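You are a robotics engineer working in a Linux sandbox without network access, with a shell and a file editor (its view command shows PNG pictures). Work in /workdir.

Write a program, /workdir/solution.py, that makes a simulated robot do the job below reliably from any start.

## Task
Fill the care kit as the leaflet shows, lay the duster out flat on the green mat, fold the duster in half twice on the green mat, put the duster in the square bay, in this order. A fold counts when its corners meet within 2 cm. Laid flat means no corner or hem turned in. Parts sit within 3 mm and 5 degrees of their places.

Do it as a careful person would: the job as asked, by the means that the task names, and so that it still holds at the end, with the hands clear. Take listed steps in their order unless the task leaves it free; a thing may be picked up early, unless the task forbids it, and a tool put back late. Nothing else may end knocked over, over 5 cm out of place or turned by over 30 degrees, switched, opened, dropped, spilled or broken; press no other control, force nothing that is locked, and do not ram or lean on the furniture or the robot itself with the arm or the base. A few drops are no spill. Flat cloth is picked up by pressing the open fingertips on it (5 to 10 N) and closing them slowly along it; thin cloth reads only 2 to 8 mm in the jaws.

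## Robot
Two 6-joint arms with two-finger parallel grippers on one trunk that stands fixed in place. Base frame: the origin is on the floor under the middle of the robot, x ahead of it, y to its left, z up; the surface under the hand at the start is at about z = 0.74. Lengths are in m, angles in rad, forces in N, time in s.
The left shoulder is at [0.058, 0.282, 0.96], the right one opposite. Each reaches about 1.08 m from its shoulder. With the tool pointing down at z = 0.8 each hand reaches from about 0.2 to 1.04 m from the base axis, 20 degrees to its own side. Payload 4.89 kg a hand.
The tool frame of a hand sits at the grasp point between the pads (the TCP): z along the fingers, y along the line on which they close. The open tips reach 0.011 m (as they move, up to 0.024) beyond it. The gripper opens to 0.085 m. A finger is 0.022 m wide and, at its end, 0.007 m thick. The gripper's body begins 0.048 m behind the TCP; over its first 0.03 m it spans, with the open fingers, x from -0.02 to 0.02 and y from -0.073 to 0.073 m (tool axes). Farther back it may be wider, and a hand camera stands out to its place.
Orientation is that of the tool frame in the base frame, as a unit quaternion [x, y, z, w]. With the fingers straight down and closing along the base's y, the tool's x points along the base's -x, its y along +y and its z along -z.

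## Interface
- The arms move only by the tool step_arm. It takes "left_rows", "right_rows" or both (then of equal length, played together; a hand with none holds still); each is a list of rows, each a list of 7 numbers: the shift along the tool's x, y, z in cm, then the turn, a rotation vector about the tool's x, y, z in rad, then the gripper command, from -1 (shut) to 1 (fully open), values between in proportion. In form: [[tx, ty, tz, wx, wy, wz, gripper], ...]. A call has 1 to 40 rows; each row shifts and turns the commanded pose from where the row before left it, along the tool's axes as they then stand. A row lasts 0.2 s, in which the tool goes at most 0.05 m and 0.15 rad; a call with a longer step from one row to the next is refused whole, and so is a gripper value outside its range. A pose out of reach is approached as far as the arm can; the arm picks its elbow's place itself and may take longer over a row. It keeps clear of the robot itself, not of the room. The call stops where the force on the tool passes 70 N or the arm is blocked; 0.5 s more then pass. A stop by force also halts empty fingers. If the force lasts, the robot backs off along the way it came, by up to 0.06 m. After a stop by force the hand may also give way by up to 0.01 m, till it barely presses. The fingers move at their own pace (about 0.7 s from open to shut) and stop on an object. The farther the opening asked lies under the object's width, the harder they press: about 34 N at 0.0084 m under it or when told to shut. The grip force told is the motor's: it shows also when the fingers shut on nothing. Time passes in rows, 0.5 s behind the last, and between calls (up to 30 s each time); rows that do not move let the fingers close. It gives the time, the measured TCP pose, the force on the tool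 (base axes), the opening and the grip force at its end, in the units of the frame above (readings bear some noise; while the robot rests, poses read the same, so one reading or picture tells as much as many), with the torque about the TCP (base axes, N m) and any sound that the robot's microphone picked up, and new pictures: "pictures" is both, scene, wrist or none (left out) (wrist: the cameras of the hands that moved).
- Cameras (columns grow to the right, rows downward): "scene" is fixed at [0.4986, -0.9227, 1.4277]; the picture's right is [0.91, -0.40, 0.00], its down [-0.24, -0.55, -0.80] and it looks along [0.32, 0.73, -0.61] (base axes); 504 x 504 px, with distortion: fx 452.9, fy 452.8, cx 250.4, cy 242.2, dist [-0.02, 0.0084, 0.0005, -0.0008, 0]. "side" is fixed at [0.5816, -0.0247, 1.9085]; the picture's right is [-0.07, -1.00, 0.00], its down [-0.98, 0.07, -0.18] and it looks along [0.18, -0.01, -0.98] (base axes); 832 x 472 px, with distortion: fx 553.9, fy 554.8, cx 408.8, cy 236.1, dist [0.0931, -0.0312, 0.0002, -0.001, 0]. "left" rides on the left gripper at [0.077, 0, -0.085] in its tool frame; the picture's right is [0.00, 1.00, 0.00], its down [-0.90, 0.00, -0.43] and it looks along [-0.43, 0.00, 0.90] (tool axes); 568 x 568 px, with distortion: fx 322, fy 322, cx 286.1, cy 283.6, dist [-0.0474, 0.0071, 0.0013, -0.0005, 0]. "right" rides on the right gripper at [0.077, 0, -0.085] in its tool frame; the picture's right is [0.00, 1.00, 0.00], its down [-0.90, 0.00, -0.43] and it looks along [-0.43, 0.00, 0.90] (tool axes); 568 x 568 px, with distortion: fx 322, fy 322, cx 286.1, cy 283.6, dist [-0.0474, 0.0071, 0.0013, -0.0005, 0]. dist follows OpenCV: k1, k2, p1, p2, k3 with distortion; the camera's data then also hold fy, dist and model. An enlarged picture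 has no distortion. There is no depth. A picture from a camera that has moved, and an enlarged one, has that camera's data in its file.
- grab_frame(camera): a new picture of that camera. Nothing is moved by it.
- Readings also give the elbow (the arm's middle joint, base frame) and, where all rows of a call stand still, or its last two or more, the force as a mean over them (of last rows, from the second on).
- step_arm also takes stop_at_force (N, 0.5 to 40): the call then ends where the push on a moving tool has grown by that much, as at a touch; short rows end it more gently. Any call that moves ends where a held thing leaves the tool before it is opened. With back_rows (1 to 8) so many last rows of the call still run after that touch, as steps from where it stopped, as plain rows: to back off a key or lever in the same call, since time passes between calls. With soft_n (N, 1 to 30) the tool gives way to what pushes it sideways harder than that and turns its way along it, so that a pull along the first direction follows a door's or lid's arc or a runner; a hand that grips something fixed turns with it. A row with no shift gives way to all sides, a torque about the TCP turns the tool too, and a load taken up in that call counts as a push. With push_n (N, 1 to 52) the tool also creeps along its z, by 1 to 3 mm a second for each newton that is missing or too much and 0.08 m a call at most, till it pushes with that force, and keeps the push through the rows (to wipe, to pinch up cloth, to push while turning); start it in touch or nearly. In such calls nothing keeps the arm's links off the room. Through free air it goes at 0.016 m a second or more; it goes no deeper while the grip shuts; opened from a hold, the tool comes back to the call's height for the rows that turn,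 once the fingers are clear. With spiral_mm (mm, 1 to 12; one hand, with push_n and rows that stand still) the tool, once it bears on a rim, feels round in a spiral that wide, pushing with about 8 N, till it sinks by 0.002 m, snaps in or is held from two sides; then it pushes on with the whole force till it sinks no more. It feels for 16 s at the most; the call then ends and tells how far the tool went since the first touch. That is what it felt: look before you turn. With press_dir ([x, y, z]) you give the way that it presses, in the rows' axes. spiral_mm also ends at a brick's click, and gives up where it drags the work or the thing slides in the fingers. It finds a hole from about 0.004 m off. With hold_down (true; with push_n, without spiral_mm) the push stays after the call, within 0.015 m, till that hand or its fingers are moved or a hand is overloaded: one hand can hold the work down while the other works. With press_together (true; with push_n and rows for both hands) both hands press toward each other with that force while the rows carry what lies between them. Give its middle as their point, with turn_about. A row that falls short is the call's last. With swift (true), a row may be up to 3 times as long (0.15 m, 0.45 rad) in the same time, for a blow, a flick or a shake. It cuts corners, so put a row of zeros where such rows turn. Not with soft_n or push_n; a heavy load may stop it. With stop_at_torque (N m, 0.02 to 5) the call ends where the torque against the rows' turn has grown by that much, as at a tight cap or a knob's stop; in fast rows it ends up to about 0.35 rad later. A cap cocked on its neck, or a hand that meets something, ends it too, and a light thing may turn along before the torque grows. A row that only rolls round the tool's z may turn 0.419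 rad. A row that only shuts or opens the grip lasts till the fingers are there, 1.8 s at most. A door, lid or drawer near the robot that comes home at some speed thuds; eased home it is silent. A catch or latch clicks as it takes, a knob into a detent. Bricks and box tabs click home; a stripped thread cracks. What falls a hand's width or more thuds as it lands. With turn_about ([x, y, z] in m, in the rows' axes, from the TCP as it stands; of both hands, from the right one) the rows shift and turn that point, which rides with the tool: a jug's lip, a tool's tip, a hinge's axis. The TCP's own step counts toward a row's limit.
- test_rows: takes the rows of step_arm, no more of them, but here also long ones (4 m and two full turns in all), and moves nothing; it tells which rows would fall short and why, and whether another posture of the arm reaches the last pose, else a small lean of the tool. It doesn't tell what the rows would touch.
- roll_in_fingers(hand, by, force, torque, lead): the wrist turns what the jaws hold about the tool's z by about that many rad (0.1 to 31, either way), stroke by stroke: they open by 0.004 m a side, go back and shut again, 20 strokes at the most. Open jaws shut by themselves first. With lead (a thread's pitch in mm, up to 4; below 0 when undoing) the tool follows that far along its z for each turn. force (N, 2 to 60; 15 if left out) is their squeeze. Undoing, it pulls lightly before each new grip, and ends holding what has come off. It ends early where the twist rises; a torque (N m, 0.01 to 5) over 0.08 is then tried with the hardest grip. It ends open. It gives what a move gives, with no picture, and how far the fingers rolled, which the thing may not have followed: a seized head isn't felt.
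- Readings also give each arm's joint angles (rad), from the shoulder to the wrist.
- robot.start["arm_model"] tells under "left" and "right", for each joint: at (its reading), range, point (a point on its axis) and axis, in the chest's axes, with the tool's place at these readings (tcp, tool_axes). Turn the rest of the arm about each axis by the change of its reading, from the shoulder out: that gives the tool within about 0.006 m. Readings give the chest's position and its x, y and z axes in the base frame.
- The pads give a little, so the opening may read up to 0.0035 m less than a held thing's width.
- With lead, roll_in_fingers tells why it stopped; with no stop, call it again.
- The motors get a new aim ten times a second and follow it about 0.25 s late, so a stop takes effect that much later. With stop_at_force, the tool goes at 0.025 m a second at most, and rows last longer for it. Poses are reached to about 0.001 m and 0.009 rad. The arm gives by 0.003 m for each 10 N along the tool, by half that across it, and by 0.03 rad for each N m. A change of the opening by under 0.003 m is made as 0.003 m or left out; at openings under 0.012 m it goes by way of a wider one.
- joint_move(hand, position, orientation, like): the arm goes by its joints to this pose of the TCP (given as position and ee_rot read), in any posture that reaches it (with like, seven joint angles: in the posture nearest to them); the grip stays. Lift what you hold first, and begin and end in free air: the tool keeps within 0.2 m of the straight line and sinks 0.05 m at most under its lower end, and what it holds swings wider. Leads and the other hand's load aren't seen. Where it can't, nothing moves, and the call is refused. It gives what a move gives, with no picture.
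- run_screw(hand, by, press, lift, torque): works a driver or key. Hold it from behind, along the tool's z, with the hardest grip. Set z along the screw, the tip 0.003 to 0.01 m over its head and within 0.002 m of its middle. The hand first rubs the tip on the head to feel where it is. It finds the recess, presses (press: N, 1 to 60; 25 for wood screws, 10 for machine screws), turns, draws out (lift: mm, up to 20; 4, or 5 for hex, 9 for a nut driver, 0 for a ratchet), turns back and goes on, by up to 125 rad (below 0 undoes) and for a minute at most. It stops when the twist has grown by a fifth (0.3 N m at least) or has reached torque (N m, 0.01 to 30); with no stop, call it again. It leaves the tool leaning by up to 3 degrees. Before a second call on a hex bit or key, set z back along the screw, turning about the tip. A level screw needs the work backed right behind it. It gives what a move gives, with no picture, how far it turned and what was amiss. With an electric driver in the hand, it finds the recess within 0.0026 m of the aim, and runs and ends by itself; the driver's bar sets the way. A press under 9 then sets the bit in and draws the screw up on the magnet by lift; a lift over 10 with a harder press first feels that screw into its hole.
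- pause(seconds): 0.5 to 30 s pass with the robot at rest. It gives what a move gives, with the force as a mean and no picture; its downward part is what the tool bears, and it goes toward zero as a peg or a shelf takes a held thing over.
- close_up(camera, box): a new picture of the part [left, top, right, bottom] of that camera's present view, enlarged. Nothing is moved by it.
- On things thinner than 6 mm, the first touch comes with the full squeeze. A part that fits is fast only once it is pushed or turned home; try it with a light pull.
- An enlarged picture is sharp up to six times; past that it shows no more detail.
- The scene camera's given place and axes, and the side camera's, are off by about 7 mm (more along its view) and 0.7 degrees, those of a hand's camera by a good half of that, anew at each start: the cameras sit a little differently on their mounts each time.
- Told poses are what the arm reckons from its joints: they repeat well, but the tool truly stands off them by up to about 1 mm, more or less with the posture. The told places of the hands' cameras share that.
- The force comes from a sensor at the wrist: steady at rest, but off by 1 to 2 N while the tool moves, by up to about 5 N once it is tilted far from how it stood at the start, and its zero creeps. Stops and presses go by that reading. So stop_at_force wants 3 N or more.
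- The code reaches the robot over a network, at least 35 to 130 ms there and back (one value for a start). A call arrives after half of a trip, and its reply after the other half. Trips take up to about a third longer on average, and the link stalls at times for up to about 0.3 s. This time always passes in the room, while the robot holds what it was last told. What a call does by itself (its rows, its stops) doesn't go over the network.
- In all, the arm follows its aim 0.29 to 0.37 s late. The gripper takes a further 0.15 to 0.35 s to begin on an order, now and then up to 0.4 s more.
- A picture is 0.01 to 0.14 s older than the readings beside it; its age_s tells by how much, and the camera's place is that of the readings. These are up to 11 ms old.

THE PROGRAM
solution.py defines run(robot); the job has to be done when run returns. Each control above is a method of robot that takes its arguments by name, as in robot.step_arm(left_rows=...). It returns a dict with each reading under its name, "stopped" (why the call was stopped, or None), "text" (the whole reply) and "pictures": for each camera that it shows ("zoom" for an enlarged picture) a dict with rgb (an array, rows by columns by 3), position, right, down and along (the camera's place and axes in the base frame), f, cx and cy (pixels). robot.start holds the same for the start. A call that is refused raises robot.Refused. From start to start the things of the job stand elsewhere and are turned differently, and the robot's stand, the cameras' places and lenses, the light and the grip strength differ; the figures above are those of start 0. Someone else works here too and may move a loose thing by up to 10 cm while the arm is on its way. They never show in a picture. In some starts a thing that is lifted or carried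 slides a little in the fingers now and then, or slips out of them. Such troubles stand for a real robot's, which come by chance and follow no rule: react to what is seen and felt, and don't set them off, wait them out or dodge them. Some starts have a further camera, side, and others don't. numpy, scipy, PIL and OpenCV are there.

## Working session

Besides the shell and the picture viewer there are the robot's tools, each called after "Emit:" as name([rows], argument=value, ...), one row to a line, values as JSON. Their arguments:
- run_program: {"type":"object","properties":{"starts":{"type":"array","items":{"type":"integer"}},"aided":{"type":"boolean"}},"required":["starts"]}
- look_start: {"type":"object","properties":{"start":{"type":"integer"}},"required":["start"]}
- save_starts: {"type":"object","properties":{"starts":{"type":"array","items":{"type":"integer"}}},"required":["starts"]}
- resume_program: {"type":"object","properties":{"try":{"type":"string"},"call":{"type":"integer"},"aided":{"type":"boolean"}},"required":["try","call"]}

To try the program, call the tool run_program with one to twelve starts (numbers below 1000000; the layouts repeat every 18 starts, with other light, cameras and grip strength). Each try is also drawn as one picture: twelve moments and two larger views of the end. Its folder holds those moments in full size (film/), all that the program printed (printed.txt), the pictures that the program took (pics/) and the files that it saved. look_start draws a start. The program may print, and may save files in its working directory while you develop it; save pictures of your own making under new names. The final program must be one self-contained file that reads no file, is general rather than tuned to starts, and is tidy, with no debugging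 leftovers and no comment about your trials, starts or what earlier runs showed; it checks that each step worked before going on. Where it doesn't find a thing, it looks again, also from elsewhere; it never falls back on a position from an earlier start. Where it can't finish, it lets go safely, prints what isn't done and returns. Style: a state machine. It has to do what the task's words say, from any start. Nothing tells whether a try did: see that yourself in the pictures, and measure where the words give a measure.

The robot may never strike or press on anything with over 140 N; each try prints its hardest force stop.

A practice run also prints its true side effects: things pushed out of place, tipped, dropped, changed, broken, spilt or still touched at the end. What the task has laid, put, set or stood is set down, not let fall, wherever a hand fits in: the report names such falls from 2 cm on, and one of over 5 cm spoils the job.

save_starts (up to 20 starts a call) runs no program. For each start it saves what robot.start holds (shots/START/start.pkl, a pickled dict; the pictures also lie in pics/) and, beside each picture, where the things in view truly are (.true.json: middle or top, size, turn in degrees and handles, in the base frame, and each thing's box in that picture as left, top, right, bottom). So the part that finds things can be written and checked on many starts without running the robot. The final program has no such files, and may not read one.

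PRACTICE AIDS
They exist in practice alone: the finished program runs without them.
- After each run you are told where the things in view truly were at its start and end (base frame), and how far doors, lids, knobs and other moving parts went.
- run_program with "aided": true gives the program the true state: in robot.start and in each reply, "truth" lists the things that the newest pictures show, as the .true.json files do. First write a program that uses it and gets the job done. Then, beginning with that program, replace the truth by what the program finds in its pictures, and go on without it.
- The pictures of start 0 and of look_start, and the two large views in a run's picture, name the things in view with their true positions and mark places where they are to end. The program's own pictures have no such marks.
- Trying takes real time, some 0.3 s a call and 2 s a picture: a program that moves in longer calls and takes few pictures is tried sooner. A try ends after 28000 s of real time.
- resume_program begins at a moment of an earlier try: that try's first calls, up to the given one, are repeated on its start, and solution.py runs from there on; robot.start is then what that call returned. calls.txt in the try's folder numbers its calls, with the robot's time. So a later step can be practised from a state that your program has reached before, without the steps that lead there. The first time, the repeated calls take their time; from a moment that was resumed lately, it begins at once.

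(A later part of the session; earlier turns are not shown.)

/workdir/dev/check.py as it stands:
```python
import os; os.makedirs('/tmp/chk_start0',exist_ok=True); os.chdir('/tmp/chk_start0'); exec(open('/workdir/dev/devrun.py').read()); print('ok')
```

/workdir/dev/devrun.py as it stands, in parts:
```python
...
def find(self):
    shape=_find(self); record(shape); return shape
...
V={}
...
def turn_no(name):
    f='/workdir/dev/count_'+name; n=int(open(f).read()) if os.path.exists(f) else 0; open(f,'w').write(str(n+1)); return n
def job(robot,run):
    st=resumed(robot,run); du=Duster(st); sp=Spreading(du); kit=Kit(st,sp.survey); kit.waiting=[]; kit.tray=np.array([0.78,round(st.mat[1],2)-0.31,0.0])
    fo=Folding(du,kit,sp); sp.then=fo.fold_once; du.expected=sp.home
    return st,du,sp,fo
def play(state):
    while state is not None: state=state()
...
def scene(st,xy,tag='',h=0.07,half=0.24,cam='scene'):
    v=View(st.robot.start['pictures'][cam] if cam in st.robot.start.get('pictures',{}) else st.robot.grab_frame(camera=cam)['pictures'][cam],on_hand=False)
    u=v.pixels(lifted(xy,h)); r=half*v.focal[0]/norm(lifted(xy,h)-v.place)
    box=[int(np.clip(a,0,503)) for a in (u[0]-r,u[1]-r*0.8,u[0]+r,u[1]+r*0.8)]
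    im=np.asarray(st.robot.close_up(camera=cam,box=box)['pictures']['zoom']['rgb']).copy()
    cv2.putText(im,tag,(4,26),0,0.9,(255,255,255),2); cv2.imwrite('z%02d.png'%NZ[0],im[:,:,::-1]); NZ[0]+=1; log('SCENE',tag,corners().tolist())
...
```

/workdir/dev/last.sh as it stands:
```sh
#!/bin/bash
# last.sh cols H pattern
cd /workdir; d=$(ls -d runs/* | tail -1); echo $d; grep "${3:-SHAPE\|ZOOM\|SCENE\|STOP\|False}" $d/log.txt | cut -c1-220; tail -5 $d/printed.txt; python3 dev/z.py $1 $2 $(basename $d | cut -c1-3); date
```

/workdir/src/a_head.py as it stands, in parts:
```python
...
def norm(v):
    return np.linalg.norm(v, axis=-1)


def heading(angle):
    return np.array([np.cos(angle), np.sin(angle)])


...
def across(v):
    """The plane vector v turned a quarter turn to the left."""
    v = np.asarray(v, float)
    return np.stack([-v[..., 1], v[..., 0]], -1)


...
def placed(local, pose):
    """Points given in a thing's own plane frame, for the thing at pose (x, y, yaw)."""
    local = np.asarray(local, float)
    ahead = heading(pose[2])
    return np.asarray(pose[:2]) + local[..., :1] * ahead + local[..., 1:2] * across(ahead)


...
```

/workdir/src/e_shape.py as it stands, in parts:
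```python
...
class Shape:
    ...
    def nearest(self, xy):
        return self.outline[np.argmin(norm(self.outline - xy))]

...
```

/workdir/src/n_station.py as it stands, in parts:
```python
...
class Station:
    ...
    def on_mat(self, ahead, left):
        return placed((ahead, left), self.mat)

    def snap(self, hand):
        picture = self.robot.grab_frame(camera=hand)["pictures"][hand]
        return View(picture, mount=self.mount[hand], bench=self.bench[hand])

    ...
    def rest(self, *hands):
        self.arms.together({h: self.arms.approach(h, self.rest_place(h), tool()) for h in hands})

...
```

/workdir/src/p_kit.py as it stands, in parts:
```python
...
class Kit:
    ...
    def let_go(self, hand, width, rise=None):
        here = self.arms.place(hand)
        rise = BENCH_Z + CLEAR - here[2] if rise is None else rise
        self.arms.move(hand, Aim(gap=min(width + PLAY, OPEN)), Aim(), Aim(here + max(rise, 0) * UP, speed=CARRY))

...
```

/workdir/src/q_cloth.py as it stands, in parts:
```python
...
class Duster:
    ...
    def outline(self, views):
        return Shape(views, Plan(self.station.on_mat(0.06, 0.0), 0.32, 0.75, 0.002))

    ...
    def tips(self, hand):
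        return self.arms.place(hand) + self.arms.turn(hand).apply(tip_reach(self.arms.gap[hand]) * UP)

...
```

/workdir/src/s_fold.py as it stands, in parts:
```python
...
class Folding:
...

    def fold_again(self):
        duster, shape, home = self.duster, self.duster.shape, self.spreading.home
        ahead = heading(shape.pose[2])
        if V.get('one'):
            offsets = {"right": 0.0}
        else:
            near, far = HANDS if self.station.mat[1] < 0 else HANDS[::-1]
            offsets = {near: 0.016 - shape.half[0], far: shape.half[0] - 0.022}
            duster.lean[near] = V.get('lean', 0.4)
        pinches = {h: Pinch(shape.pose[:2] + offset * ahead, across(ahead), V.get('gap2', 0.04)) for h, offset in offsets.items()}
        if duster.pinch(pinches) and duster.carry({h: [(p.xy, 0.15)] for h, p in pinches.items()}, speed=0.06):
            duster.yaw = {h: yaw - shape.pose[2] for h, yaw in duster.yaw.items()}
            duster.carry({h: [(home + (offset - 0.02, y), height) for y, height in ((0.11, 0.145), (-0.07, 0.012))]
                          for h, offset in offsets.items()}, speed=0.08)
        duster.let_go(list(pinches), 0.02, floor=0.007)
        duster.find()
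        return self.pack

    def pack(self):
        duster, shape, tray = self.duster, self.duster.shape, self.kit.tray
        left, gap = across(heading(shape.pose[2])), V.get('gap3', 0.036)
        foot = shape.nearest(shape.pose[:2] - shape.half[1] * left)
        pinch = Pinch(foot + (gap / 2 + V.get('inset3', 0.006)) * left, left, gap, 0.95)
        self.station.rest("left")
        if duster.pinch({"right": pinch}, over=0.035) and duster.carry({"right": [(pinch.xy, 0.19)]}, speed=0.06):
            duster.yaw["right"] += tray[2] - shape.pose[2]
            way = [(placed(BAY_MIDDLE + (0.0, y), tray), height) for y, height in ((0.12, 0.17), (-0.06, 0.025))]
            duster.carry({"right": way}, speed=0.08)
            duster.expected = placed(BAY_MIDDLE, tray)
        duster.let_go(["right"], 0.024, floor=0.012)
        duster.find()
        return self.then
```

```bash
cd /workdir; cut -c1-260 runs/027_start21/log.txt; tail -75 runs/026_start21/log.txt | cut -c1-250
```

```text
   #1 t=592/574 pinch  l[0.785, 0.1143, 0.7831] F[-0.6, 0.4, 0.2] w40.3 
   #2 t=594/579 pinch {'stop_at_force': 4} l[0.7853, 0.1142, 0.7668] F[-0.7, 0.7, 0.4] w40.3 
   #3 t=596/587 pinch {'push_n': 20} l[0.786, 0.1136, 0.7644] F[-4.1, 1.1, 18.1] w40.3 
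   #4 t=603/629 pinch {'push_n': 20} l[0.7877, 0.1149, 0.7661] F[0.3, 0.4, 20.0] w3.5 
pinch({left:([0.785, 0.115],[0.0, 1.0],0.04,0)}) -> True
   #5 t=604/635 carry  l[0.7827, 0.1158, 0.7836] F[-0.4, 0.6, 0.2] w2.9 
carry({left:(([0.785, 0.115],0.03))}) -> True
RESULT 20 0.04 0.785 0.0029
   #6 t=606/643 let_go {'stop_at_force': 3} l[0.7829, 0.1156, 0.7692] F[-1.3, 0.9, 0.5] w2.9 
   #7 t=607/652 let_go  l[0.7828, 0.1156, 0.7692] F[-0.8, 0.7, 0.3] w39.7 
   #8 t=609/659 let_go  l[0.7833, 0.1155, 0.8394] F[-0.3, 0.3, 0.1] w39.7 
   #9 t=612/665 rest<make_room<pinch  l[0.6194, 0.4382, 0.9825] F[-0.9, -0.1, -0.2] w39.7 
   #10 t=616/669 pinch  r[0.7842, -0.0554, 0.7752] F[-0.5, -0.4, -0.7] w70.4 
   #11 t=618/673 pinch {'stop_at_force': 4} r[0.786, -0.0551, 0.7588] F[-0.2, -1.2, 0.5] w70.4 
   #12 t=619/679 pinch {'push_n': 20} r[0.7866, -0.055, 0.7576] F[-3.0, -2.0, 18.7] w71.2 
   #13 t=625/702 pinch {'push_n': 20} r[0.7881, -0.0538, 0.7659] F[-0.8, -2.1, 19.1] w3.5 
pinch({right:([0.785, -0.055],[0.0, 1.0],0.07,0)}) -> True
   #14 t=626/706 carry  r[0.783, -0.0546, 0.7826] F[-0.5, -0.9, -1.0] w3.5 
carry({right:(([0.785, -0.055],0.03))}) -> True
RESULT 20 0.07 0.785 0.0035
   #15 t=628/711 let_go {'stop_at_force': 3} r[0.7831, -0.0548, 0.7696] F[0.2, -0.6, -0.3] w3.5 
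   #16 t=629/714 let_go  r[0.7831, -0.0545, 0.7689] F[-0.1, -0.5, -0.4] w70.4 
   #17 t=631/716 let_go  r[0.783, -0.0549, 0.8394] F[-0.7, -0.4, -0.6] w70.4 
   #18 t=634/718 rest<make_room<look<look_at  r[0.6191, -0.3604, 0.9792] F[0.0, -0.6, -0.1] w70.4 
   #19 t=638/720 look<look_at<find  l[0.7657, 0.0507, 1.0701] F[-0.2, 0.8, 0.2] w85.1 
   #20 pic left tin[0.619, 0.656, 0.753] brush[0.69, 0.659, 0.756] bottle[0.76, 0.659, 0.779] slicker[0.831, 0.658, 0.771] tray[0.78, -0.27, 0.751]
SHAPE 0  area 0.468 open 0.48 top 0.77 box [0.7448, 0.0247, -0.018] [148.0, 287.0] flaw 18 cuts [6, 7, 4, 2] D [249, 263, 14, 26, 252, 260] corners [[0.821, 0.153, 0.751], [0.796, -0.095, 0.757], [0.816, -0.099, 0.741], [0.819, 0.164, 0.743]]
   #21 t=641/724 pinch  l[0.7355, 0.1147, 0.7761] F[-0.7, 0.9, 0.4] w70.1 
   #22 t=642/726 pinch {'stop_at_force': 4} l[0.7349, 0.1151, 0.7592] F[-0.4, 0.6, 1.4] w70.4 
   #23 t=644/729 pinch {'push_n': 8} l[0.7352, 0.1148, 0.7582] F[-1.3, 0.8, 6.7] w70.7 
   #24 t=648/743 pinch {'push_n': 8} l[0.7364, 0.1162, 0.7662] F[-0.4, 0.8, 7.3] w3.2 
pinch({left:([0.735, 0.115],[0.0, 1.0],0.07,0)}) -> True
   #25 t=650/748 carry  l[0.7337, 0.1154, 0.7901] F[-0.8, 0.3, -0.1] w3.2 
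carry({left:(([0.735, 0.115],0.03))}) -> True
RESULT 8 0.07 0.735 0.0032
   #26 t=651/755 let_go {'stop_at_force': 3} l[0.734, 0.1156, 0.7689] F[-0.9, 1.1, 0.3] w3.2 
   #27 t=653/760 let_go  l[0.734, 0.1156, 0.7689] F[-0.4, 1.2, 0.2] w70.1 
   #28 t=655/761 let_go  l[0.7338, 0.1158, 0.838] F[-0.2, 0.6, 0.0] w70.1 
   #29 t=658/764 rest<make_room<pinch  l[0.6201, 0.4387, 0.9813] F[-0.2, 0.6, 0.0] w70.1 
   #30 t=662/767 pinch  r[0.7355, -0.0557, 0.7809] F[-0.2, -0.7, 0.1] w55.7 
   #31 t=663/771 pinch {'stop_at_force': 4} r[0.7352, -0.0554, 0.7637] F[-0.7, -1.3, -0.4] w55.7 
   #32 t=665/776 pinch {'push_n': 8} r[0.7362, -0.055, 0.7617] F[-2.1, -1.5, 9.2] w54.7 
   #33 t=669/783 pinch {'push_n': 8} r[0.7367, -0.0532, 0.7663] F[1.0, 0.5, 8.7] w10.4 
pinch({right:([0.735, -0.055],[0.0, 1.0],0.055,0)}) -> True
   #34 t=670/786 carry  r[0.734, -0.0558, 0.7898] F[-0.3, -0.7, -0.8] w9.9 
carry({right:(([0.735, -0.055],0.03))}) -> True
RESULT 8 0.055 0.735 0.0099
   #35 t=672/789 let_go {'stop_at_force': 3} r[0.7336, -0.0558, 0.7688] F[-0.9, -0.8, -0.2] w9.9 
   #36 t=674/794 let_go  r[0.7336, -0.0558, 0.7688] F[-0.5, -0.4, -0.5] w54.7 
   #37 t=676/795 let_go  r[0.7338, -0.0551, 0.8391] F[-0.3, -0.7, -0.5] w54.7 
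   #38 t=679/797 rest<make_room<look<look_at  r[0.6196, -0.3607, 0.9792] F[-0.3, -0.5, -0.2] w54.7 
   #39 t=682/800 look<look_at<find  l[0.7437, 0.0483, 1.0695] F[-0.3, 0.6, 0.3] w84.8 
   #40 pic left tin[0.619, 0.656, 0.753] brush[0.69, 0.659, 0.756] bottle[0.76, 0.659, 0.779] slicker[0.831, 0.658, 0.771] tray[0.78, -0.27, 0.751]
SHAPE 1  area 0.436 open 0.45 top 0.771 box [0.7438, 0.0233, -0.0236] [148.0, 261.0] flaw 6 cuts [6, 4, 9, 2] D [250, 261, 10, 29, 263, 249] corners [[0.815, 0.153, 0.751], [0.792, -0.096, 0.757], [0.811, -0.11, 0.741], [0.818, 0.151, 0.742]]
carry({left:(((0.6097,0.1414),0.295),((0.6197,0.1414),0.265),((0.8447,0.1414),0.05),((0.8847,0.1414),0.012)),right:(((0.6097,-0.08195),0.295),((0.6197,-0.08195),0.265),((0.8447,-0.08195),0.05),((0.8847,-0.08195),0.012))}) -> True
   #79 t=516/385 let_go<finish<lay_by_hem {'stop_at_force': 3} l[0.8856, 0.1404, 0.7685] F[-0.7, -0.2, 0.4] w2.9 r[0.8854, -0.0814, 0.7687] F[-0.2, -0.6, -0.2] w2.4 
   #80 t=518/394 let_go<finish<lay_by_hem  l[0.8856, 0.1403, 0.7682] F[-0.9, 0.0, 0.4] w35.5 r[0.8854, -0.0813, 0.7687] F[-0.2, -0.8, -0.1] w36.5 
   #81 t=520/398 let_go<finish<lay_by_hem  l[0.8853, 0.1405, 0.8387] F[-0.7, 0.7, 0.0] w35.5 r[0.8856, -0.0812, 0.8392] F[0.0, 0.4, -1.0] w36.5 
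finish(clean,(left,right),True) -> survey
lay_by_hem() -> survey
   #82 t=523/403 rest<make_room<look<look_at  r[0.6205, -0.3607, 0.9812] F[0.6, -0.6, 0.1] w36.5 
   #83 t=527/407 look<look_at<find  l[0.7647, 0.0492, 1.0709] F[-0.1, 0.4, 0.2] w84.8 
   #84 pic left tin[0.619, 0.656, 0.753] brush[0.69, 0.659, 0.756] bottle[0.76, 0.659, 0.779] slicker[0.831, 0.658, 0.771] tray[0.78, -0.27, 0.751]
SHAPE 4  area 0.952 open 0.96 top 0.754 box [0.7746, 0.0262, 0.0076] [285.0, 296.0] flaw 3 cuts [4, 8, 0, 3] D [280, 295, 289, 284, 413, 398] corners [[0.922, 0.17, 0.75], [0.915, -0.11, 0.754], [0.632, -0.124, 0.741], [0.633, 0.171, 0.741]]
   #85 t=530/411 rest<make_room<look<look_at_corners  l[0.6187, 0.4393, 0.9792] F[0.0, -0.1, 0.2] w84.8 
   #86 t=533/413 look<look_at_corners<lac  r[0.6873, -0.068, 0.8896] F[-0.3, -0.1, -0.8] w85.1 
   #87 pic right tin[0.619, 0.656, 0.753] brush[0.69, 0.659, 0.756] bottle[0.76, 0.659, 0.779] slicker[0.831, 0.658, 0.771] tray[0.78, -0.27, 0.751]
   #88 t=537/417 look<look_at_corners<lac  r[0.8643, -0.0653, 0.8901] F[-0.6, -0.6, -0.2] w85.1 
   #89 pic right tin[0.619, 0.656, 0.753] brush[0.69, 0.659, 0.756] bottle[0.76, 0.659, 0.779] slicker[0.831, 0.658, 0.771] tray[0.78, -0.27, 0.751]
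   #90 t=542/425 rest<make_room<look<look_at_corners  r[0.6204, -0.3611, 0.9795] F[0.0, -0.3, -0.2] w85.1 
   #91 t=545/428 look<look_at_corners<lac  l[0.6858, 0.1183, 0.8898] F[-0.4, 0.9, 0.8] w84.8 
   #92 pic left tin[0.619, 0.656, 0.753] brush[0.69, 0.659, 0.756] bottle[0.76, 0.659, 0.779] slicker[0.831, 0.658, 0.771] tray[0.78, -0.27, 0.751]
   #93 t=549/439 look<look_at_corners<lac  l[0.8638, 0.1195, 0.8895] F[-0.3, 0.4, 0.3] w84.8 
   #94 pic left tin[0.619, 0.656, 0.753] brush[0.69, 0.659, 0.756] bottle[0.76, 0.659, 0.779] slicker[0.831, 0.658, 0.771] tray[0.78, -0.27, 0.751]
SHAPE 4 c area 0.947 open 0.96 top 0.754 box [0.7745, 0.0255, 0.0029] [285.0, 296.0] flaw 3 cuts [2, 8, 1, 2] D [280, 295, 289, 284, 413, 398] corners [[0.922, 0.17, 0.75], [0.915, -0.11, 0.754], [0.632, -0.124, 0.741], [0.633, 0.171, 0.741]]
survey() -> fold_once
   #95 t=554/447 rest<pinch<fold_once  l[0.6202, 0.4397, 0.9797] F[-0.3, 0.3, 0.0] w84.8 r[0.6207, -0.3609, 0.98] F[0.1, -0.7, -0.6] w85.1 
   #96 t=558/452 pinch<fold_once  l[0.7762, 0.1597, 0.7823] F[-0.3, 0.8, 0.6] w40.0 r[0.7767, -0.1088, 0.785] F[0.0, -1.3, 0.8] w40.3 
   #97 t=560/456 pinch<fold_once {'stop_at_force': 4} l[0.7775, 0.1596, 0.7662] F[-0.8, 0.2, 0.2] w40.0 r[0.7754, -0.1081, 0.766] F[0.3, -0.7, -0.2] w40.3 
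   #98 t=561/461 pinch<fold_once {'push_n': 8} l[0.7778, 0.1596, 0.7638] F[-1.7, 0.7, 7.7] w40.0 r[0.7757, -0.1079, 0.7636] F[-1.7, -1.0, 7.9] w40.8 
   #99 t=570/493 pinch<fold_once {'push_n': 8} l[0.7786, 0.1594, 0.7655] F[-1.7, 0.9, 8.8] w2.4 r[0.7776, -0.1087, 0.7653] F[0.2, -1.7, 8.0] w2.9 
pinch({left:([0.7769, 0.1595],[1.0, 0.0029],0.04,0),right:([0.7757, -0.1085],[1.0, 0.0029],0.04,0)}) -> True
   #100 t=573/507 carry<fold_once  l[0.7769, 0.1599, 0.9112] F[-0.5, 0.4, -0.7] w2.4 r[0.7764, -0.1086, 0.9104] F[0.4, 0.0, -0.4] w2.9 
carry({left:(([0.7769, 0.1595],0.15)),right:(([0.7757, -0.1085],0.15))}) -> True
   #101 t=577/536 carry<fold_once  l[0.6735, 0.1636, 0.7774] F[-0.7, -0.2, 0.0] w2.4 r[0.6744, -0.104, 0.7764] F[0.1, -0.7, -0.4] w2.9 
carry({left:(([0.8547, 0.1637],0.145),([0.6747, 0.1637],0.012)),right:(([0.8547, -0.1043],0.145),([0.6747, -0.1043],0.012))}) -> True
   #102 t=579/545 let_go<fold_once<play {'stop_at_force': 3} l[0.6736, 0.1637, 0.7682] F[-0.9, 0.7, 1.1] w2.4 r[0.6742, -0.1041, 0.7689] F[-0.6, -0.5, 0.1] w2.9 
   #103 t=580/554 let_go<fold_once<play  l[0.6736, 0.1637, 0.7677] F[-0.9, 0.8, 0.3] w19.5 r[0.6741, -0.104, 0.7689] F[-0.2, -0.8, 0.5] w19.5 
   #104 t=582/564 let_go<fold_once<play  l[0.6733, 0.1636, 0.8384] F[-0.4, 0.5, 0.2] w19.5 r[0.6744, -0.1049, 0.8387] F[-0.4, 0.2, -0.3] w19.5 
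   #105 t=586/570 rest<make_room<look<look_at  r[0.6201, -0.3607, 0.9791] F[0.3, -0.6, -0.6] w19.5 
   #106 t=589/575 look<look_at<find  l[0.7741, 0.0448, 1.0695] F[-0.4, 0.2, 0.1] w85.1 
   #107 pic left tin[0.619, 0.656, 0.753] brush[0.69, 0.659, 0.756] bottle[0.76, 0.659, 0.779] slicker[0.831, 0.658, 0.771] tray[0.78, -0.27, 0.751]
SHAPE 5  area 0.500 open 0.5 top 0.756 box [0.7322, 0.0293, -0.0187] [147.0, 299.0] flaw 2 cuts [1, 6, 1, 0] D [281, 293, 9, 20, 292, 282] corners [[0.808, 0.172, 0.752], [0.796, -0.109, 0.756], [0.802, -0.12, 0.741], [0.806, 0.173, 0.743]]
fold_once() -> fold_again
   #108 t=593/581 rest<pinch<fold_again  l[0.6209, 0.4396, 0.9786] F[-1.1, 0.3, -0.2] w85.1 r[0.6199, -0.3609, 0.9803] F[-0.1, -0.5, -0.9] w19.5 
   #109 t=599/590 pinch<fold_again  l[0.7839, 0.0282, 0.7831] F[-0.4, -0.1, 0.5] w40.3 r[0.6672, 0.0291, 0.7854] F[0.7, -1.1, -0.3] w40.8 
   #110 t=601/596 pinch<fold_again {'stop_at_force': 4} l[0.7839, 0.0284, 0.7659] F[-0.4, 0.5, 0.8] w40.8 r[0.6656, 0.0307, 0.7688] F[0.9, -0.8, -0.3] w40.8 
   #111 t=602/601 pinch<fold_again {'push_n': 8} l[0.7841, 0.0285, 0.7646] F[-1.9, 1.4, 7.8] w40.8 r[0.6676, 0.0315, 0.7664] F[-1.0, -0.9, 7.3] w40.8 
   #112 t=610/642 pinch<fold_again {'push_n': 8} l[0.7849, 0.0294, 0.7663] F[-0.9, 1.0, 8.8] w2.9 r[0.6684, 0.0317, 0.7678] F[0.1, -1.1, 8.2] w4.0 
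pinch({right:([0.6745, 0.0303],[0.0187, 0.9998],0.04,0),left:([0.7839, 0.0283],[0.0187, 0.9998],0.04,0)}) -> True
   #113 t=614/665 carry<fold_again  l[0.7838, 0.0287, 0.91] F[-0.9, 0.8, 0.2] w2.4 r[0.6647, 0.0306, 0.9116] F[1.7, -1.9, -1.1] w3.5 
carry({right:(([0.6745, 0.0303],0.15)),left:(([0.7839, 0.0283],0.15))}) -> True
   #114 t=619/701 carry<fold_again  l[0.7961, -0.0401, 0.7763] F[-1.4, 0.6, 0.4] w2.9 r[0.6771, -0.0414, 0.7788] F[0.9, -0.9, 0.1] w3.5 
carry({right:(([0.687, 0.1397],0.145),([0.687, -0.0403],0.012)),left:(([0.7964, 0.1397],0.145),([0.7964, -0.0403],0.012))}) -> True
   #115 t=620/709 let_go<fold_again<play {'stop_at_force': 3} l[0.7958, -0.0406, 0.7716] F[-1.1, 1.2, 0.6] w2.9 r[0.6769, -0.0411, 0.7737] F[1.3, -0.5, 1.2] w4.0 
   #116 t=621/716 let_go<fold_again<play  l[0.7958, -0.0406, 0.7716] F[-0.6, 0.9, 0.4] w19.5 r[0.6768, -0.0411, 0.7737] F[1.0, -0.3, 0.3] w20.0 
   #117 t=623/723 let_go<fold_again<play  l[0.7961, -0.0411, 0.8413] F[-0.3, 0.7, -0.1] w19.5 r[0.6773, -0.0416, 0.8431] F[1.2, -0.8, -0.7] w20.0 
   #118 t=626/729 rest<make_room<look<look_at  r[0.6198, -0.3606, 0.9793] F[-0.1, -0.6, -0.2] w20.0 
   #119 t=632/735 look<look_at<find  l[0.7335, 0.0495, 1.0697] F[0.1, 0.4, -0.3] w85.1 
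   #120 pic left tin[0.619, 0.656, 0.753] brush[0.69, 0.659, 0.756] bottle[0.76, 0.659, 0.779] slicker[0.831, 0.658, 0.771] tray[0.78, -0.27, 0.751]
SHAPE 6  area 0.274 open 0.27 top 0.768 box [0.7398, 0.0233, 0.0666] [150.0, 162.0] flaw 4 cuts [3, 1, 15, 4] D [25, 34, 38, 22, 42, 38] corners [[0.814, 0.091, 0.752], [0.798, 0.076, 0.741], [0.776, 0.078, 0.741], [0.784, 0.111, 0.741]]
fold_again() -> pack
   #121 t=635/741 rest<pack<play  l[0.6176, 0.4396, 0.9809] F[0.2, 0.2, -0.3] w85.1 
   #122 t=639/747 pinch<pack  r[0.7438, -0.0353, 0.7974] F[-0.2, -1.8, 0.4] w36.0 
   #123 t=641/759 pinch<pack {'stop_at_force': 4} r[0.744, -0.0357, 0.7676] F[0.4, -0.9, 0.3] w36.0 
   #124 t=642/770 pinch<pack {'push_n': 8} r[0.7442, -0.0349, 0.7657] F[-0.4, -0.4, 9.0] w36.5 
   #125 t=646/792 pinch<pack {'push_n': 8} r[0.7432, -0.0239, 0.7681] F[-1.5, -2.3, 8.4] w6.4 
pinch({right:([0.7438, -0.0346],[-0.0665, 0.9978],0.036,0.95)}) -> True
   #126 t=650/803 carry<pack  r[0.7436, -0.0344, 0.951] F[-0.3, -0.7, -1.2] w2.4 
carry({right:(([0.7438, -0.0346],0.19))}) -> True
   #127 t=655/811 carry<pack  r[0.7376, -0.3297, 0.7881] F[-0.3, -0.2, -0.4] w2.4 
carry({right:(([0.738, -0.15],0.17),([0.738, -0.33],0.025))}) -> True
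   #128 t=656/815 let_go<pack<play {'stop_at_force': 3} r[0.7379, -0.3296, 0.7788] F[-0.2, -1.3, 1.5] w2.4 STOP stopped in row 3 (right hand): the force on the tool changed by as much as was asked; the 
   #129 t=658/821 let_go<pack<play  r[0.7379, -0.3297, 0.7784] F[-0.4, -0.7, -0.4] w24.3 
   #130 t=660/825 let_go<pack<play  r[0.7375, -0.3294, 0.8486] F[-0.5, -0.6, -1.0] w24.3 
   #131 t=662/829 look<look_at<find  r[0.738, -0.2908, 1.07] F[-0.8, -1.1, -0.6] w85.1 
   #132 pic right tin[0.619, 0.656, 0.753] brush[0.69, 0.659, 0.756] bottle[0.76, 0.659, 0.779] slicker[0.831, 0.658, 0.771] tray[0.78, -0.27, 0.751]
SHAPE 7  area 0.326 open 0.32 top 0.798 box [0.7239, -0.2385, 0.24] [117.0, 234.0] flaw 40 cuts [7] D [36, 44, 157, 148, 182, 127] corners [[0.809, -0.242, 0.746], [0.776, -0.227, 0.746], [0.675, -0.119, 0.741], [0.717, -0.115, 0.753]]
pack() -> None
```

```bash
cd /workdir; cat > dev/exp.py <<'EOF'
def run(robot):
    st,du,sp,fo=job(robot,'018_start21'); A=st.arms
    k=turn_no('f2a')
    V.update([dict(push=20,gap2=0.06),dict(push=10,gap2=0.075),dict(push=30,gap2=0.045)][k]); log('VARIANT',V)
    du.shape=du.outline([st.snap('left')])
    _c=du.carry
    def carry(w,**o):
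        r=_c(w,**o); scene(st,(0.74,0.03),tag=str(list(V.values()))); return r
    du.carry=carry
    fo.fold_again()
EOF
rm -f dev/count_f2a; cat dev/z.py; sed -n 226,232p runs/026_start21/calls.txt | cut -c1-150
```

```text
exec(open('/workdir/dev/lib.py').read())
F=[f for r in sys.argv[3:] for f in sorted(glob.glob('/workdir/runs/%s_*/[zs][0-9]*.png'%r),key=os.path.getmtime)]
tile([cv2.imread(f)[:,:,::-1] for f in F],int(sys.argv[1]),H=int(sys.argv[2]))
226 578.6 s step_arm
227 580.2 s step_arm
228 582.1 s step_arm
229 585.6 s step_arm
230 589.3 s step_arm
231 589.4 s grab_frame
232 592.7 s step_arm
```

Emit:
resume_program(try="026_start21", call=230, aided=true)

```text
start 21: the program ran to its end; ended at 634 s after 18 calls; force stops 0; side effects: none; picture: runs/028_start21/film.png
truly, at the start (base frame, m): wax tin middle [0.725, 0.244, 0.753], turned -62.0 degrees; horsehair brush middle [0.645, 0.254, 0.756], turned 6.0 degrees; balm bottle middle [0.671, 0.442, 0.779], turned -17.0 degrees; edge slicker middle [0.757, 0.354, 0.771], turned 117.0 degrees; duster middle [0.907, 0.333, 0.762], its own corners [[0.869, 0.446, 0.741], [0.887, 0.329, 0.741], [0.985, 0.302, 0.742], [0.839, 0.326, 0.741]], 18% lying open; green mat top [0.79, 0.04, 0.74], turned -90.0 degrees; square bay top [0.738, -0.27, 0.745], turned -90.0 degrees; care kit tray middle [0.78, -0.27, 0.751], turned -90.0 degrees
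truly, at the end (base frame, m): wax tin middle [0.619, 0.656, 0.753], turned 19.0 degrees; horsehair brush middle [0.69, 0.659, 0.756], turned -180.0 degrees; balm bottle middle [0.76, 0.659, 0.779], turned 73.0 degrees; edge slicker middle [0.831, 0.658, 0.771], turned -153.0 degrees; duster middle [0.75, 0.008, 0.744], its own corners [[0.816, 0.075, 0.758], [0.814, 0.045, 0.741], [0.827, 0.082, 0.741], [0.814, 0.077, 0.747]], 28% lying open; green mat top [0.79, 0.04, 0.74], turned -90.0 degrees; square bay top [0.738, -0.27, 0.745], turned -90.0 degrees; care kit tray middle [0.78, -0.27, 0.751], turned -90.0 degrees
truly, parts that move: door lever turns from 0 (shut) to 40 (open) degrees: -0 at the start, -0 to -0 on the way, -0 at the end
```

Emit:
resume_program(try="026_start21", call=230, aided=true)

```text
start 21: the program ran to its end; ended at 631 s after 18 calls; force stops 0; side effects: none; picture: runs/029_start21/film.png
truly, at the start (base frame, m): wax tin middle [0.725, 0.244, 0.753], turned -62.0 degrees; horsehair brush middle [0.645, 0.254, 0.756], turned 6.0 degrees; balm bottle middle [0.671, 0.442, 0.779], turned -17.0 degrees; edge slicker middle [0.757, 0.354, 0.771], turned 117.0 degrees; duster middle [0.907, 0.333, 0.762], its own corners [[0.869, 0.446, 0.741], [0.887, 0.329, 0.741], [0.985, 0.302, 0.742], [0.839, 0.326, 0.741]], 18% lying open; green mat top [0.79, 0.04, 0.74], turned -90.0 degrees; square bay top [0.738, -0.27, 0.745], turned -90.0 degrees; care kit tray middle [0.78, -0.27, 0.751], turned -90.0 degrees
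truly, at the end (base frame, m): wax tin middle [0.619, 0.656, 0.753], turned 19.0 degrees; horsehair brush middle [0.69, 0.659, 0.756], turned -180.0 degrees; balm bottle middle [0.76, 0.659, 0.779], turned 73.0 degrees; edge slicker middle [0.831, 0.658, 0.771], turned -153.0 degrees; duster middle [0.752, 0.005, 0.745], its own corners [[0.816, 0.075, 0.755], [0.814, 0.041, 0.741], [0.828, 0.08, 0.741], [0.815, 0.073, 0.745]], 27% lying open; green mat top [0.79, 0.04, 0.74], turned -90.0 degrees; square bay top [0.738, -0.27, 0.745], turned -90.0 degrees; care kit tray middle [0.78, -0.27, 0.751], turned -90.0 degrees
truly, parts that move: door lever turns from 0 (shut) to 40 (open) degrees: -0 at the start, -0 to -0 on the way, -0 at the end
```

```bash
cd /workdir; for d in runs/028* runs/029*; do grep "VARIANT\|SHAPE\|SCENE\|STOP\|push_n\|carry<" $d/log.txt | cut -c1-220; tail -3 $d/printed.txt; done; python3 dev/z.py 3 420 028 029
```

```text
VARIANT {'push': 20, 'gap2': 0.06}
   #5 t=602/34 pinch<fold_again {'push_n': 20} l[0.7849, 0.0283, 0.7601] F[-0.2, 0.1, 12.8] w62.7 r[0.671, 0.031, 0.7618] F[-2.6, -0.7, 15.4] w61.1 
   #6 t=612/91 pinch<fold_again {'push_n': 20} l[0.7861, 0.0307, 0.7662] F[0.0, 2.6, 21.0] w6.7 r[0.6732, 0.0329, 0.767] F[1.8, -0.9, 21.0] w4.8 
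   #7 t=615/114 carry<carry<fold_again  l[0.7829, 0.0279, 0.9031] F[-2.6, 0.8, -0.2] w4.8 r[0.6674, 0.0302, 0.904] F[3.1, -0.6, -1.1] w4.0 
SCENE [20, 0.06] [[0.8, 0.042, 0.765], [0.803, 0.004, 0.771], [0.808, 0.016, 0.748], [0.796, 0.025, 0.758]]
   #10 t=620/149 carry<carry<fold_again  l[0.7966, -0.0408, 0.7771] F[-3.8, 0.5, 3.5] w4.8 r[0.6781, -0.0399, 0.7791] F[4.3, -1.4, -0.3] w4.0 
SCENE [20, 0.06] [[0.815, 0.075, 0.758], [0.814, 0.044, 0.741], [0.827, 0.081, 0.741], [0.814, 0.077, 0.747]]
   #13 t=622/159 let_go<fold_again {'stop_at_force': 3} l[0.7963, -0.0415, 0.7756] F[-3.0, 0.2, 1.5] w5.1 r[0.6787, -0.0402, 0.7764] F[2.7, -1.7, -0.4] w4.0 STOP stopped in row 2 (left hand): the force on the tool change
SHAPE 0  area 0.271 open 0.28 top 0.758 box [0.7471, 0.0088, -0.0317] [154.0, 156.0] flaw 5 cuts [3, 2, 5, 5] D [35, 15, 11, 39, 21, 33] corners [[0.816, 0.075, 0.758], [0.814, 0.045, 0.741], [0.827, 0.082, 0.741], [0.81
VARIANT {'push': 10, 'gap2': 0.075}
   #5 t=602/32 pinch<fold_again {'push_n': 10} l[0.784, 0.0278, 0.7568] F[-1.8, 0.8, 8.4] w76.0 r[0.6722, 0.0306, 0.7581] F[-0.8, -1.2, 9.3] w76.5 
   #6 t=607/71 pinch<fold_again {'push_n': 10} l[0.7838, 0.0298, 0.7671] F[-2.2, 1.7, 10.4] w4.0 r[0.6705, 0.0332, 0.7677] F[2.4, -1.3, 11.3] w3.5 
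   #7 t=611/95 carry<carry<fold_again  l[0.7833, 0.0281, 0.909] F[-6.6, 0.3, 0.3] w4.0 r[0.6663, 0.0292, 0.9099] F[6.4, -1.5, -0.9] w3.5 
SCENE [10, 0.075] [[0.8, 0.048, 0.772], [0.801, 0.012, 0.777], [0.809, 0.026, 0.754], [0.796, 0.031, 0.767]]
   #10 t=616/133 carry<carry<fold_again  l[0.7961, -0.0403, 0.7778] F[-7.9, 0.8, 2.9] w4.0 r[0.6781, -0.0405, 0.7793] F[8.0, -0.3, 0.5] w3.5 
SCENE [10, 0.075] [[0.815, 0.076, 0.754], [0.813, 0.041, 0.741], [0.827, 0.08, 0.741], [0.814, 0.074, 0.745]]
   #13 t=617/142 let_go<fold_again {'stop_at_force': 3} l[0.7964, -0.0407, 0.7779] F[-5.4, 1.0, 2.1] w4.0 r[0.679, -0.0403, 0.779] F[5.6, -1.7, 0.0] w3.5 STOP stopped in row 2 (left hand): the force on the tool changed b
SHAPE 0  area 0.267 open 0.27 top 0.767 box [0.7479, 0.0054, -0.0281] [156.0, 154.0] flaw 8 cuts [3, 2, 5, 1] D [37, 15, 10, 41, 19, 32] corners [[0.816, 0.075, 0.755], [0.814, 0.041, 0.741], [0.828, 0.08, 0.741], [0.815
```

View /workdir/dev/m.png

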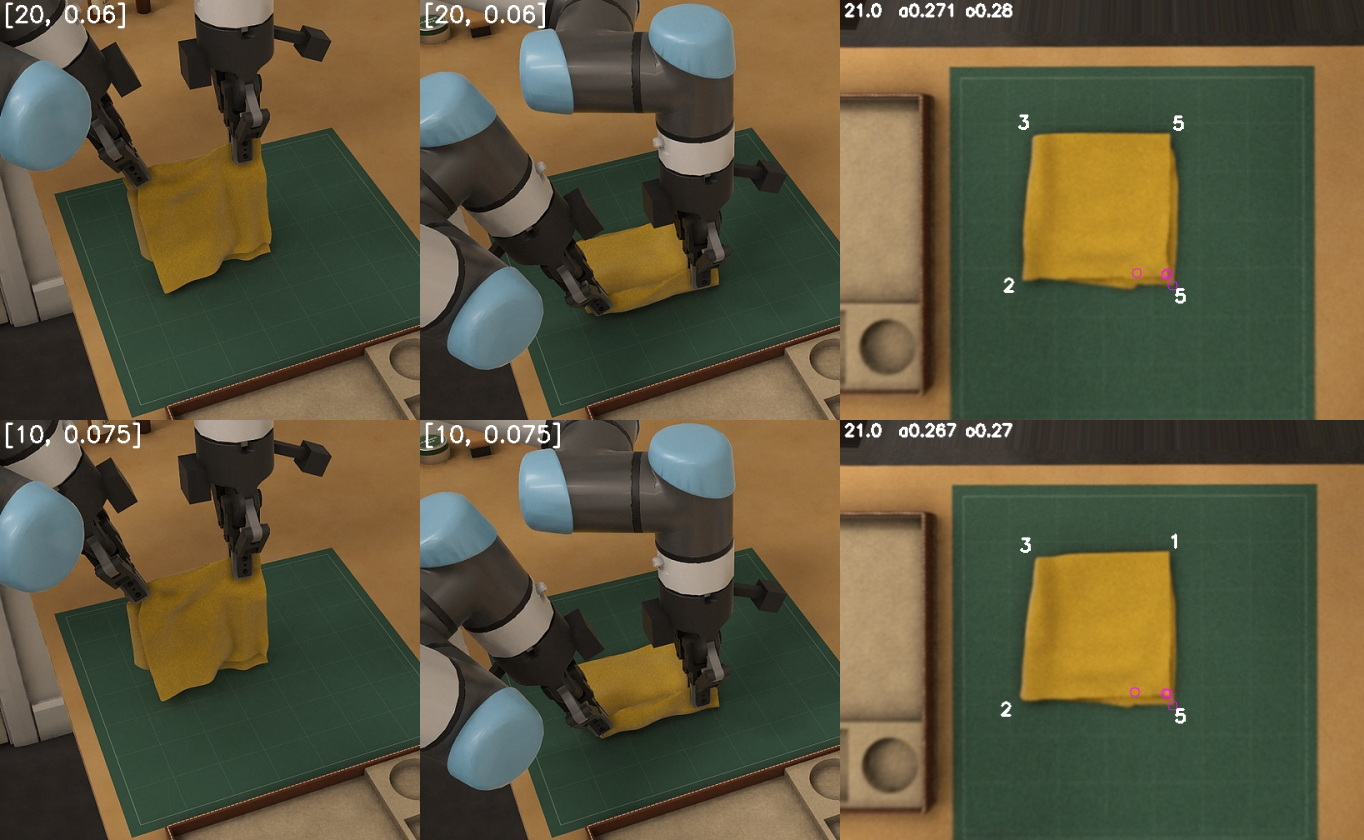

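```bash
cd /workdir; python3 - <<'EOF'
import re
s=open('src/s_fold.py').read()
a=s.index('    def fold_again(self):')
s=s[:a]+'''    def fold_again(self):
        duster, shape = self.duster, self.duster.shape
        ahead = heading(shape.pose[2])
        near, far = HANDS if self.station.mat[1] < 0 else HANDS[::-1]
        offsets = {near: 0.016 - shape.half[0], far: shape.half[0] - 0.022}
        duster.lean[near] = V.get('lean', 0.4)
        pinches = {h: Pinch(shape.pose[:2] + offset * ahead, across(ahead), V.get('gap2', 0.065)) for h, offset in offsets.items()}
        if duster.pinch(pinches):
            held = {h: duster.tips(h)[:2] for h in HANDS}
            half = norm(held["left"] - held["right"]) / 2 - 0.002
            if duster.carry({h: [(held[h] - np.sign(offsets[h]) * 0.002 * ahead, 0.14)] for h in HANDS}, speed=0.06):
                duster.yaw = {h: yaw - shape.pose[2] for h, yaw in duster.yaw.items()}
                way = V.get('way', 1)
                duster.carry({h: [(self.station.on_mat(-0.07 + np.sign(offsets[h]) * half, way * y), height)
                                  for y, height in V.get('path2', ((0.13, 0.135), (0.0, 0.095), (-0.12, 0.012)))] for h in HANDS}, speed=0.08)
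        duster.let_go(list(pinches), 0.02, floor=0.007)
        duster.find()
        return self.pack

    def pack(self):
        duster, shape, tray = self.duster, self.duster.shape, self.kit.tray
        left, gap = across(heading(shape.pose[2])), V.get('gap3', 0.05)
        foot = shape.nearest(shape.pose[:2] - shape.half[1] * left)
        pinch = Pinch(foot + (gap / 2 + V.get('inset3', -0.006)) * left, left, gap, 0.95)
        self.station.rest("left")
        if duster.pinch({"right": pinch}, over=0.035) and duster.carry({"right": [(duster.tips("right")[:2] - 0.03 * left, 0.05)]}, speed=0.06):
            duster.yaw["right"] += tray[2] - shape.pose[2]
            way = [(placed(BAY_MIDDLE + (0.0, y), tray), height) for y, height in V.get('path3', ((0.1, 0.06), (-0.03, 0.05), (-0.06, 0.025)))]
            duster.carry({"right": way}, speed=0.08)
            duster.expected = placed(BAY_MIDDLE, tray)
        duster.let_go(["right"], 0.024, floor=0.012)
        duster.find()
        return self.then
'''
open('src/s_fold.py','w').write(s)
EOF
cat > dev/exp.py <<'EOF'
def run(robot):
    st,du,sp,fo=job(robot,'018_start21'); A=st.arms
    V.update(push=10)
    du.shape=du.outline([st.snap('left')])
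    _c=du.carry
    def carry(w,**o):
        r=_c(w,**o); scene(st,du.tips('right')[:2]+(0.03,0.05),h=0.04,half=0.18); return r
    du.carry=carry
    play(fo.fold_again)
EOF
python3 dev/check.py
```

```text
ok
```

Emit:
resume_program(try="026_start21", call=230, aided=true)

```text
start 21: the program ran to its end; ended at 663 s after 34 calls; force stops 0; side effects: none; picture: runs/030_start21/film.png
truly, at the start (base frame, m): wax tin middle [0.725, 0.244, 0.753], turned -62.0 degrees; horsehair brush middle [0.645, 0.254, 0.756], turned 6.0 degrees; balm bottle middle [0.671, 0.442, 0.779], turned -17.0 degrees; edge slicker middle [0.757, 0.354, 0.771], turned 117.0 degrees; duster middle [0.907, 0.333, 0.762], its own corners [[0.869, 0.446, 0.741], [0.887, 0.329, 0.741], [0.985, 0.302, 0.742], [0.839, 0.326, 0.741]], 18% lying open; green mat top [0.79, 0.04, 0.74], turned -90.0 degrees; square bay top [0.738, -0.27, 0.745], turned -90.0 degrees; care kit tray middle [0.78, -0.27, 0.751], turned -90.0 degrees
truly, at the end (base frame, m): wax tin middle [0.619, 0.656, 0.753], turned 19.0 degrees; horsehair brush middle [0.69, 0.659, 0.756], turned -180.0 degrees; balm bottle middle [0.76, 0.659, 0.779], turned 73.0 degrees; edge slicker middle [0.831, 0.658, 0.771], turned -153.0 degrees; duster middle [0.738, -0.286, 0.75], its own corners [[0.786, -0.218, 0.761], [0.809, -0.21, 0.746], [0.803, -0.194, 0.747], [0.789, -0.217, 0.752]], 28% lying open; green mat top [0.79, 0.04, 0.74], turned -90.0 degrees; square bay top [0.738, -0.27, 0.745], turned -90.0 degrees; care kit tray middle [0.78, -0.27, 0.751], turned -90.0 degrees; care kit leaflet middle [1.107, -0.275, 0.873], turned -80.0 degrees; door lever middle [0.389, 0.822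, 1.021], turned to -0.0 degrees (shut 0.0, open 40.0)
truly, parts that move: door lever turns from 0 (shut) to 40 (open) degrees: -0 at the start, -0 to -0 on the way, -0 at the end
```

```bash
cd /workdir; sed -i 's/cut -c1-220/cut -c1-250/' dev/last.sh; bash dev/last.sh 3 420 'SHAPE\|SCENE\|STOP\|push_n\|carry<'
```

```text
runs/030_start21
   #5 t=603/28 pinch<fold_again {'push_n': 10} l[0.7839, 0.0281, 0.7596] F[-2.4, 1.0, 9.7] w65.9 r[0.6713, 0.03, 0.761] F[0.1, -1.4, 11.7] w66.9 
   #6 t=612/82 pinch<fold_again {'push_n': 10} l[0.7843, 0.0302, 0.7664] F[0.2, 0.3, 9.3] w4.5 r[0.6694, 0.0324, 0.768] F[0.7, 1.7, 11.7] w6.1 
   #7 t=616/101 carry<carry<fold_again  l[0.7825, 0.0299, 0.8987] F[-0.6, 0.9, 0.1] w4.5 r[0.6711, 0.0323, 0.8999] F[0.4, -1.5, -1.2] w4.5 
SCENE  [[0.803, 0.052, 0.763], [0.81, 0.012, 0.768], [0.813, 0.029, 0.743], [0.8, 0.034, 0.758]]
   #10 t=622/147 carry<carry<fold_again  l[0.7705, -0.0792, 0.7775] F[-0.6, 0.5, 0.2] w4.5 r[0.6595, -0.0797, 0.7792] F[-0.4, -0.7, 0.0] w4.5 
SCENE  [[0.791, 0.036, 0.755], [0.813, 0.018, 0.741], [0.806, 0.046, 0.741], [0.791, 0.036, 0.745]]
   #13 t=624/157 let_go<fold_again<play {'stop_at_force': 3} l[0.7719, -0.0799, 0.7767] F[-0.6, 0.7, 1.7] w4.5 r[0.6594, -0.0798, 0.7784] F[0.7, -0.9, -0.3] w4.5 STOP stopped in row 2 (left hand): the force on the tool changed by as much as was asked
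SHAPE 0  area 0.278 open 0.28 top 0.759 box [0.725, -0.0291, -0.0473] [155.0, 159.0] flaw 7 cuts [2, 3, 5, 13] D [33, 18, 10, 29, 23, 29] corners [[0.79, 0.036, 0.755], [0.814, 0.018, 0.741], [0.806, 0.046, 0.741], [0.791, 0.036, 0.745]]
   #22 t=646/205 pinch<pack {'push_n': 10} r[0.7236, -0.0895, 0.7622] F[-2.5, 0.7, 13.4] w51.5 
   #23 t=649/227 pinch<pack {'push_n': 10} r[0.7251, -0.072, 0.7667] F[-0.1, -2.0, 11.8] w3.5 
   #24 t=650/239 carry<carry<pack  r[0.7222, -0.1022, 0.8088] F[-0.1, -0.6, -1.1] w3.5 
SCENE  [[0.779, -0.003, 0.752], [0.806, -0.012, 0.741], [0.796, 0.015, 0.741], [0.781, -0.004, 0.746]]
   #27 t=655/267 carry<carry<pack  r[0.7379, -0.3297, 0.7912] F[-0.1, -0.2, -1.1] w3.5 
SCENE  [[0.786, -0.22, 0.761], [0.809, -0.212, 0.746], [0.803, -0.196, 0.748], [0.789, -0.219, 0.752]]
   #30 t=657/279 let_go<pack<play {'stop_at_force': 3} r[0.7379, -0.3294, 0.7778] F[-0.4, -1.3, 0.2] w3.5 STOP stopped in row 4 (right hand): the force on the tool changed by as much as was asked; the 
SHAPE 1  area 0.280 open 0.28 top 0.774 box [0.734, -0.2832, 0.1405] [160.0, 159.0] flaw 9 cuts [7, 6, 7, 18] D [29, 27, 10, 17, 33, 22] corners [[0.786, -0.218, 0.761], [0.809, -0.21, 0.746], [0.803, -0.194, 0.747], [0.789, -0.217, 0.752]]
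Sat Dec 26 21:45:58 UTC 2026
```

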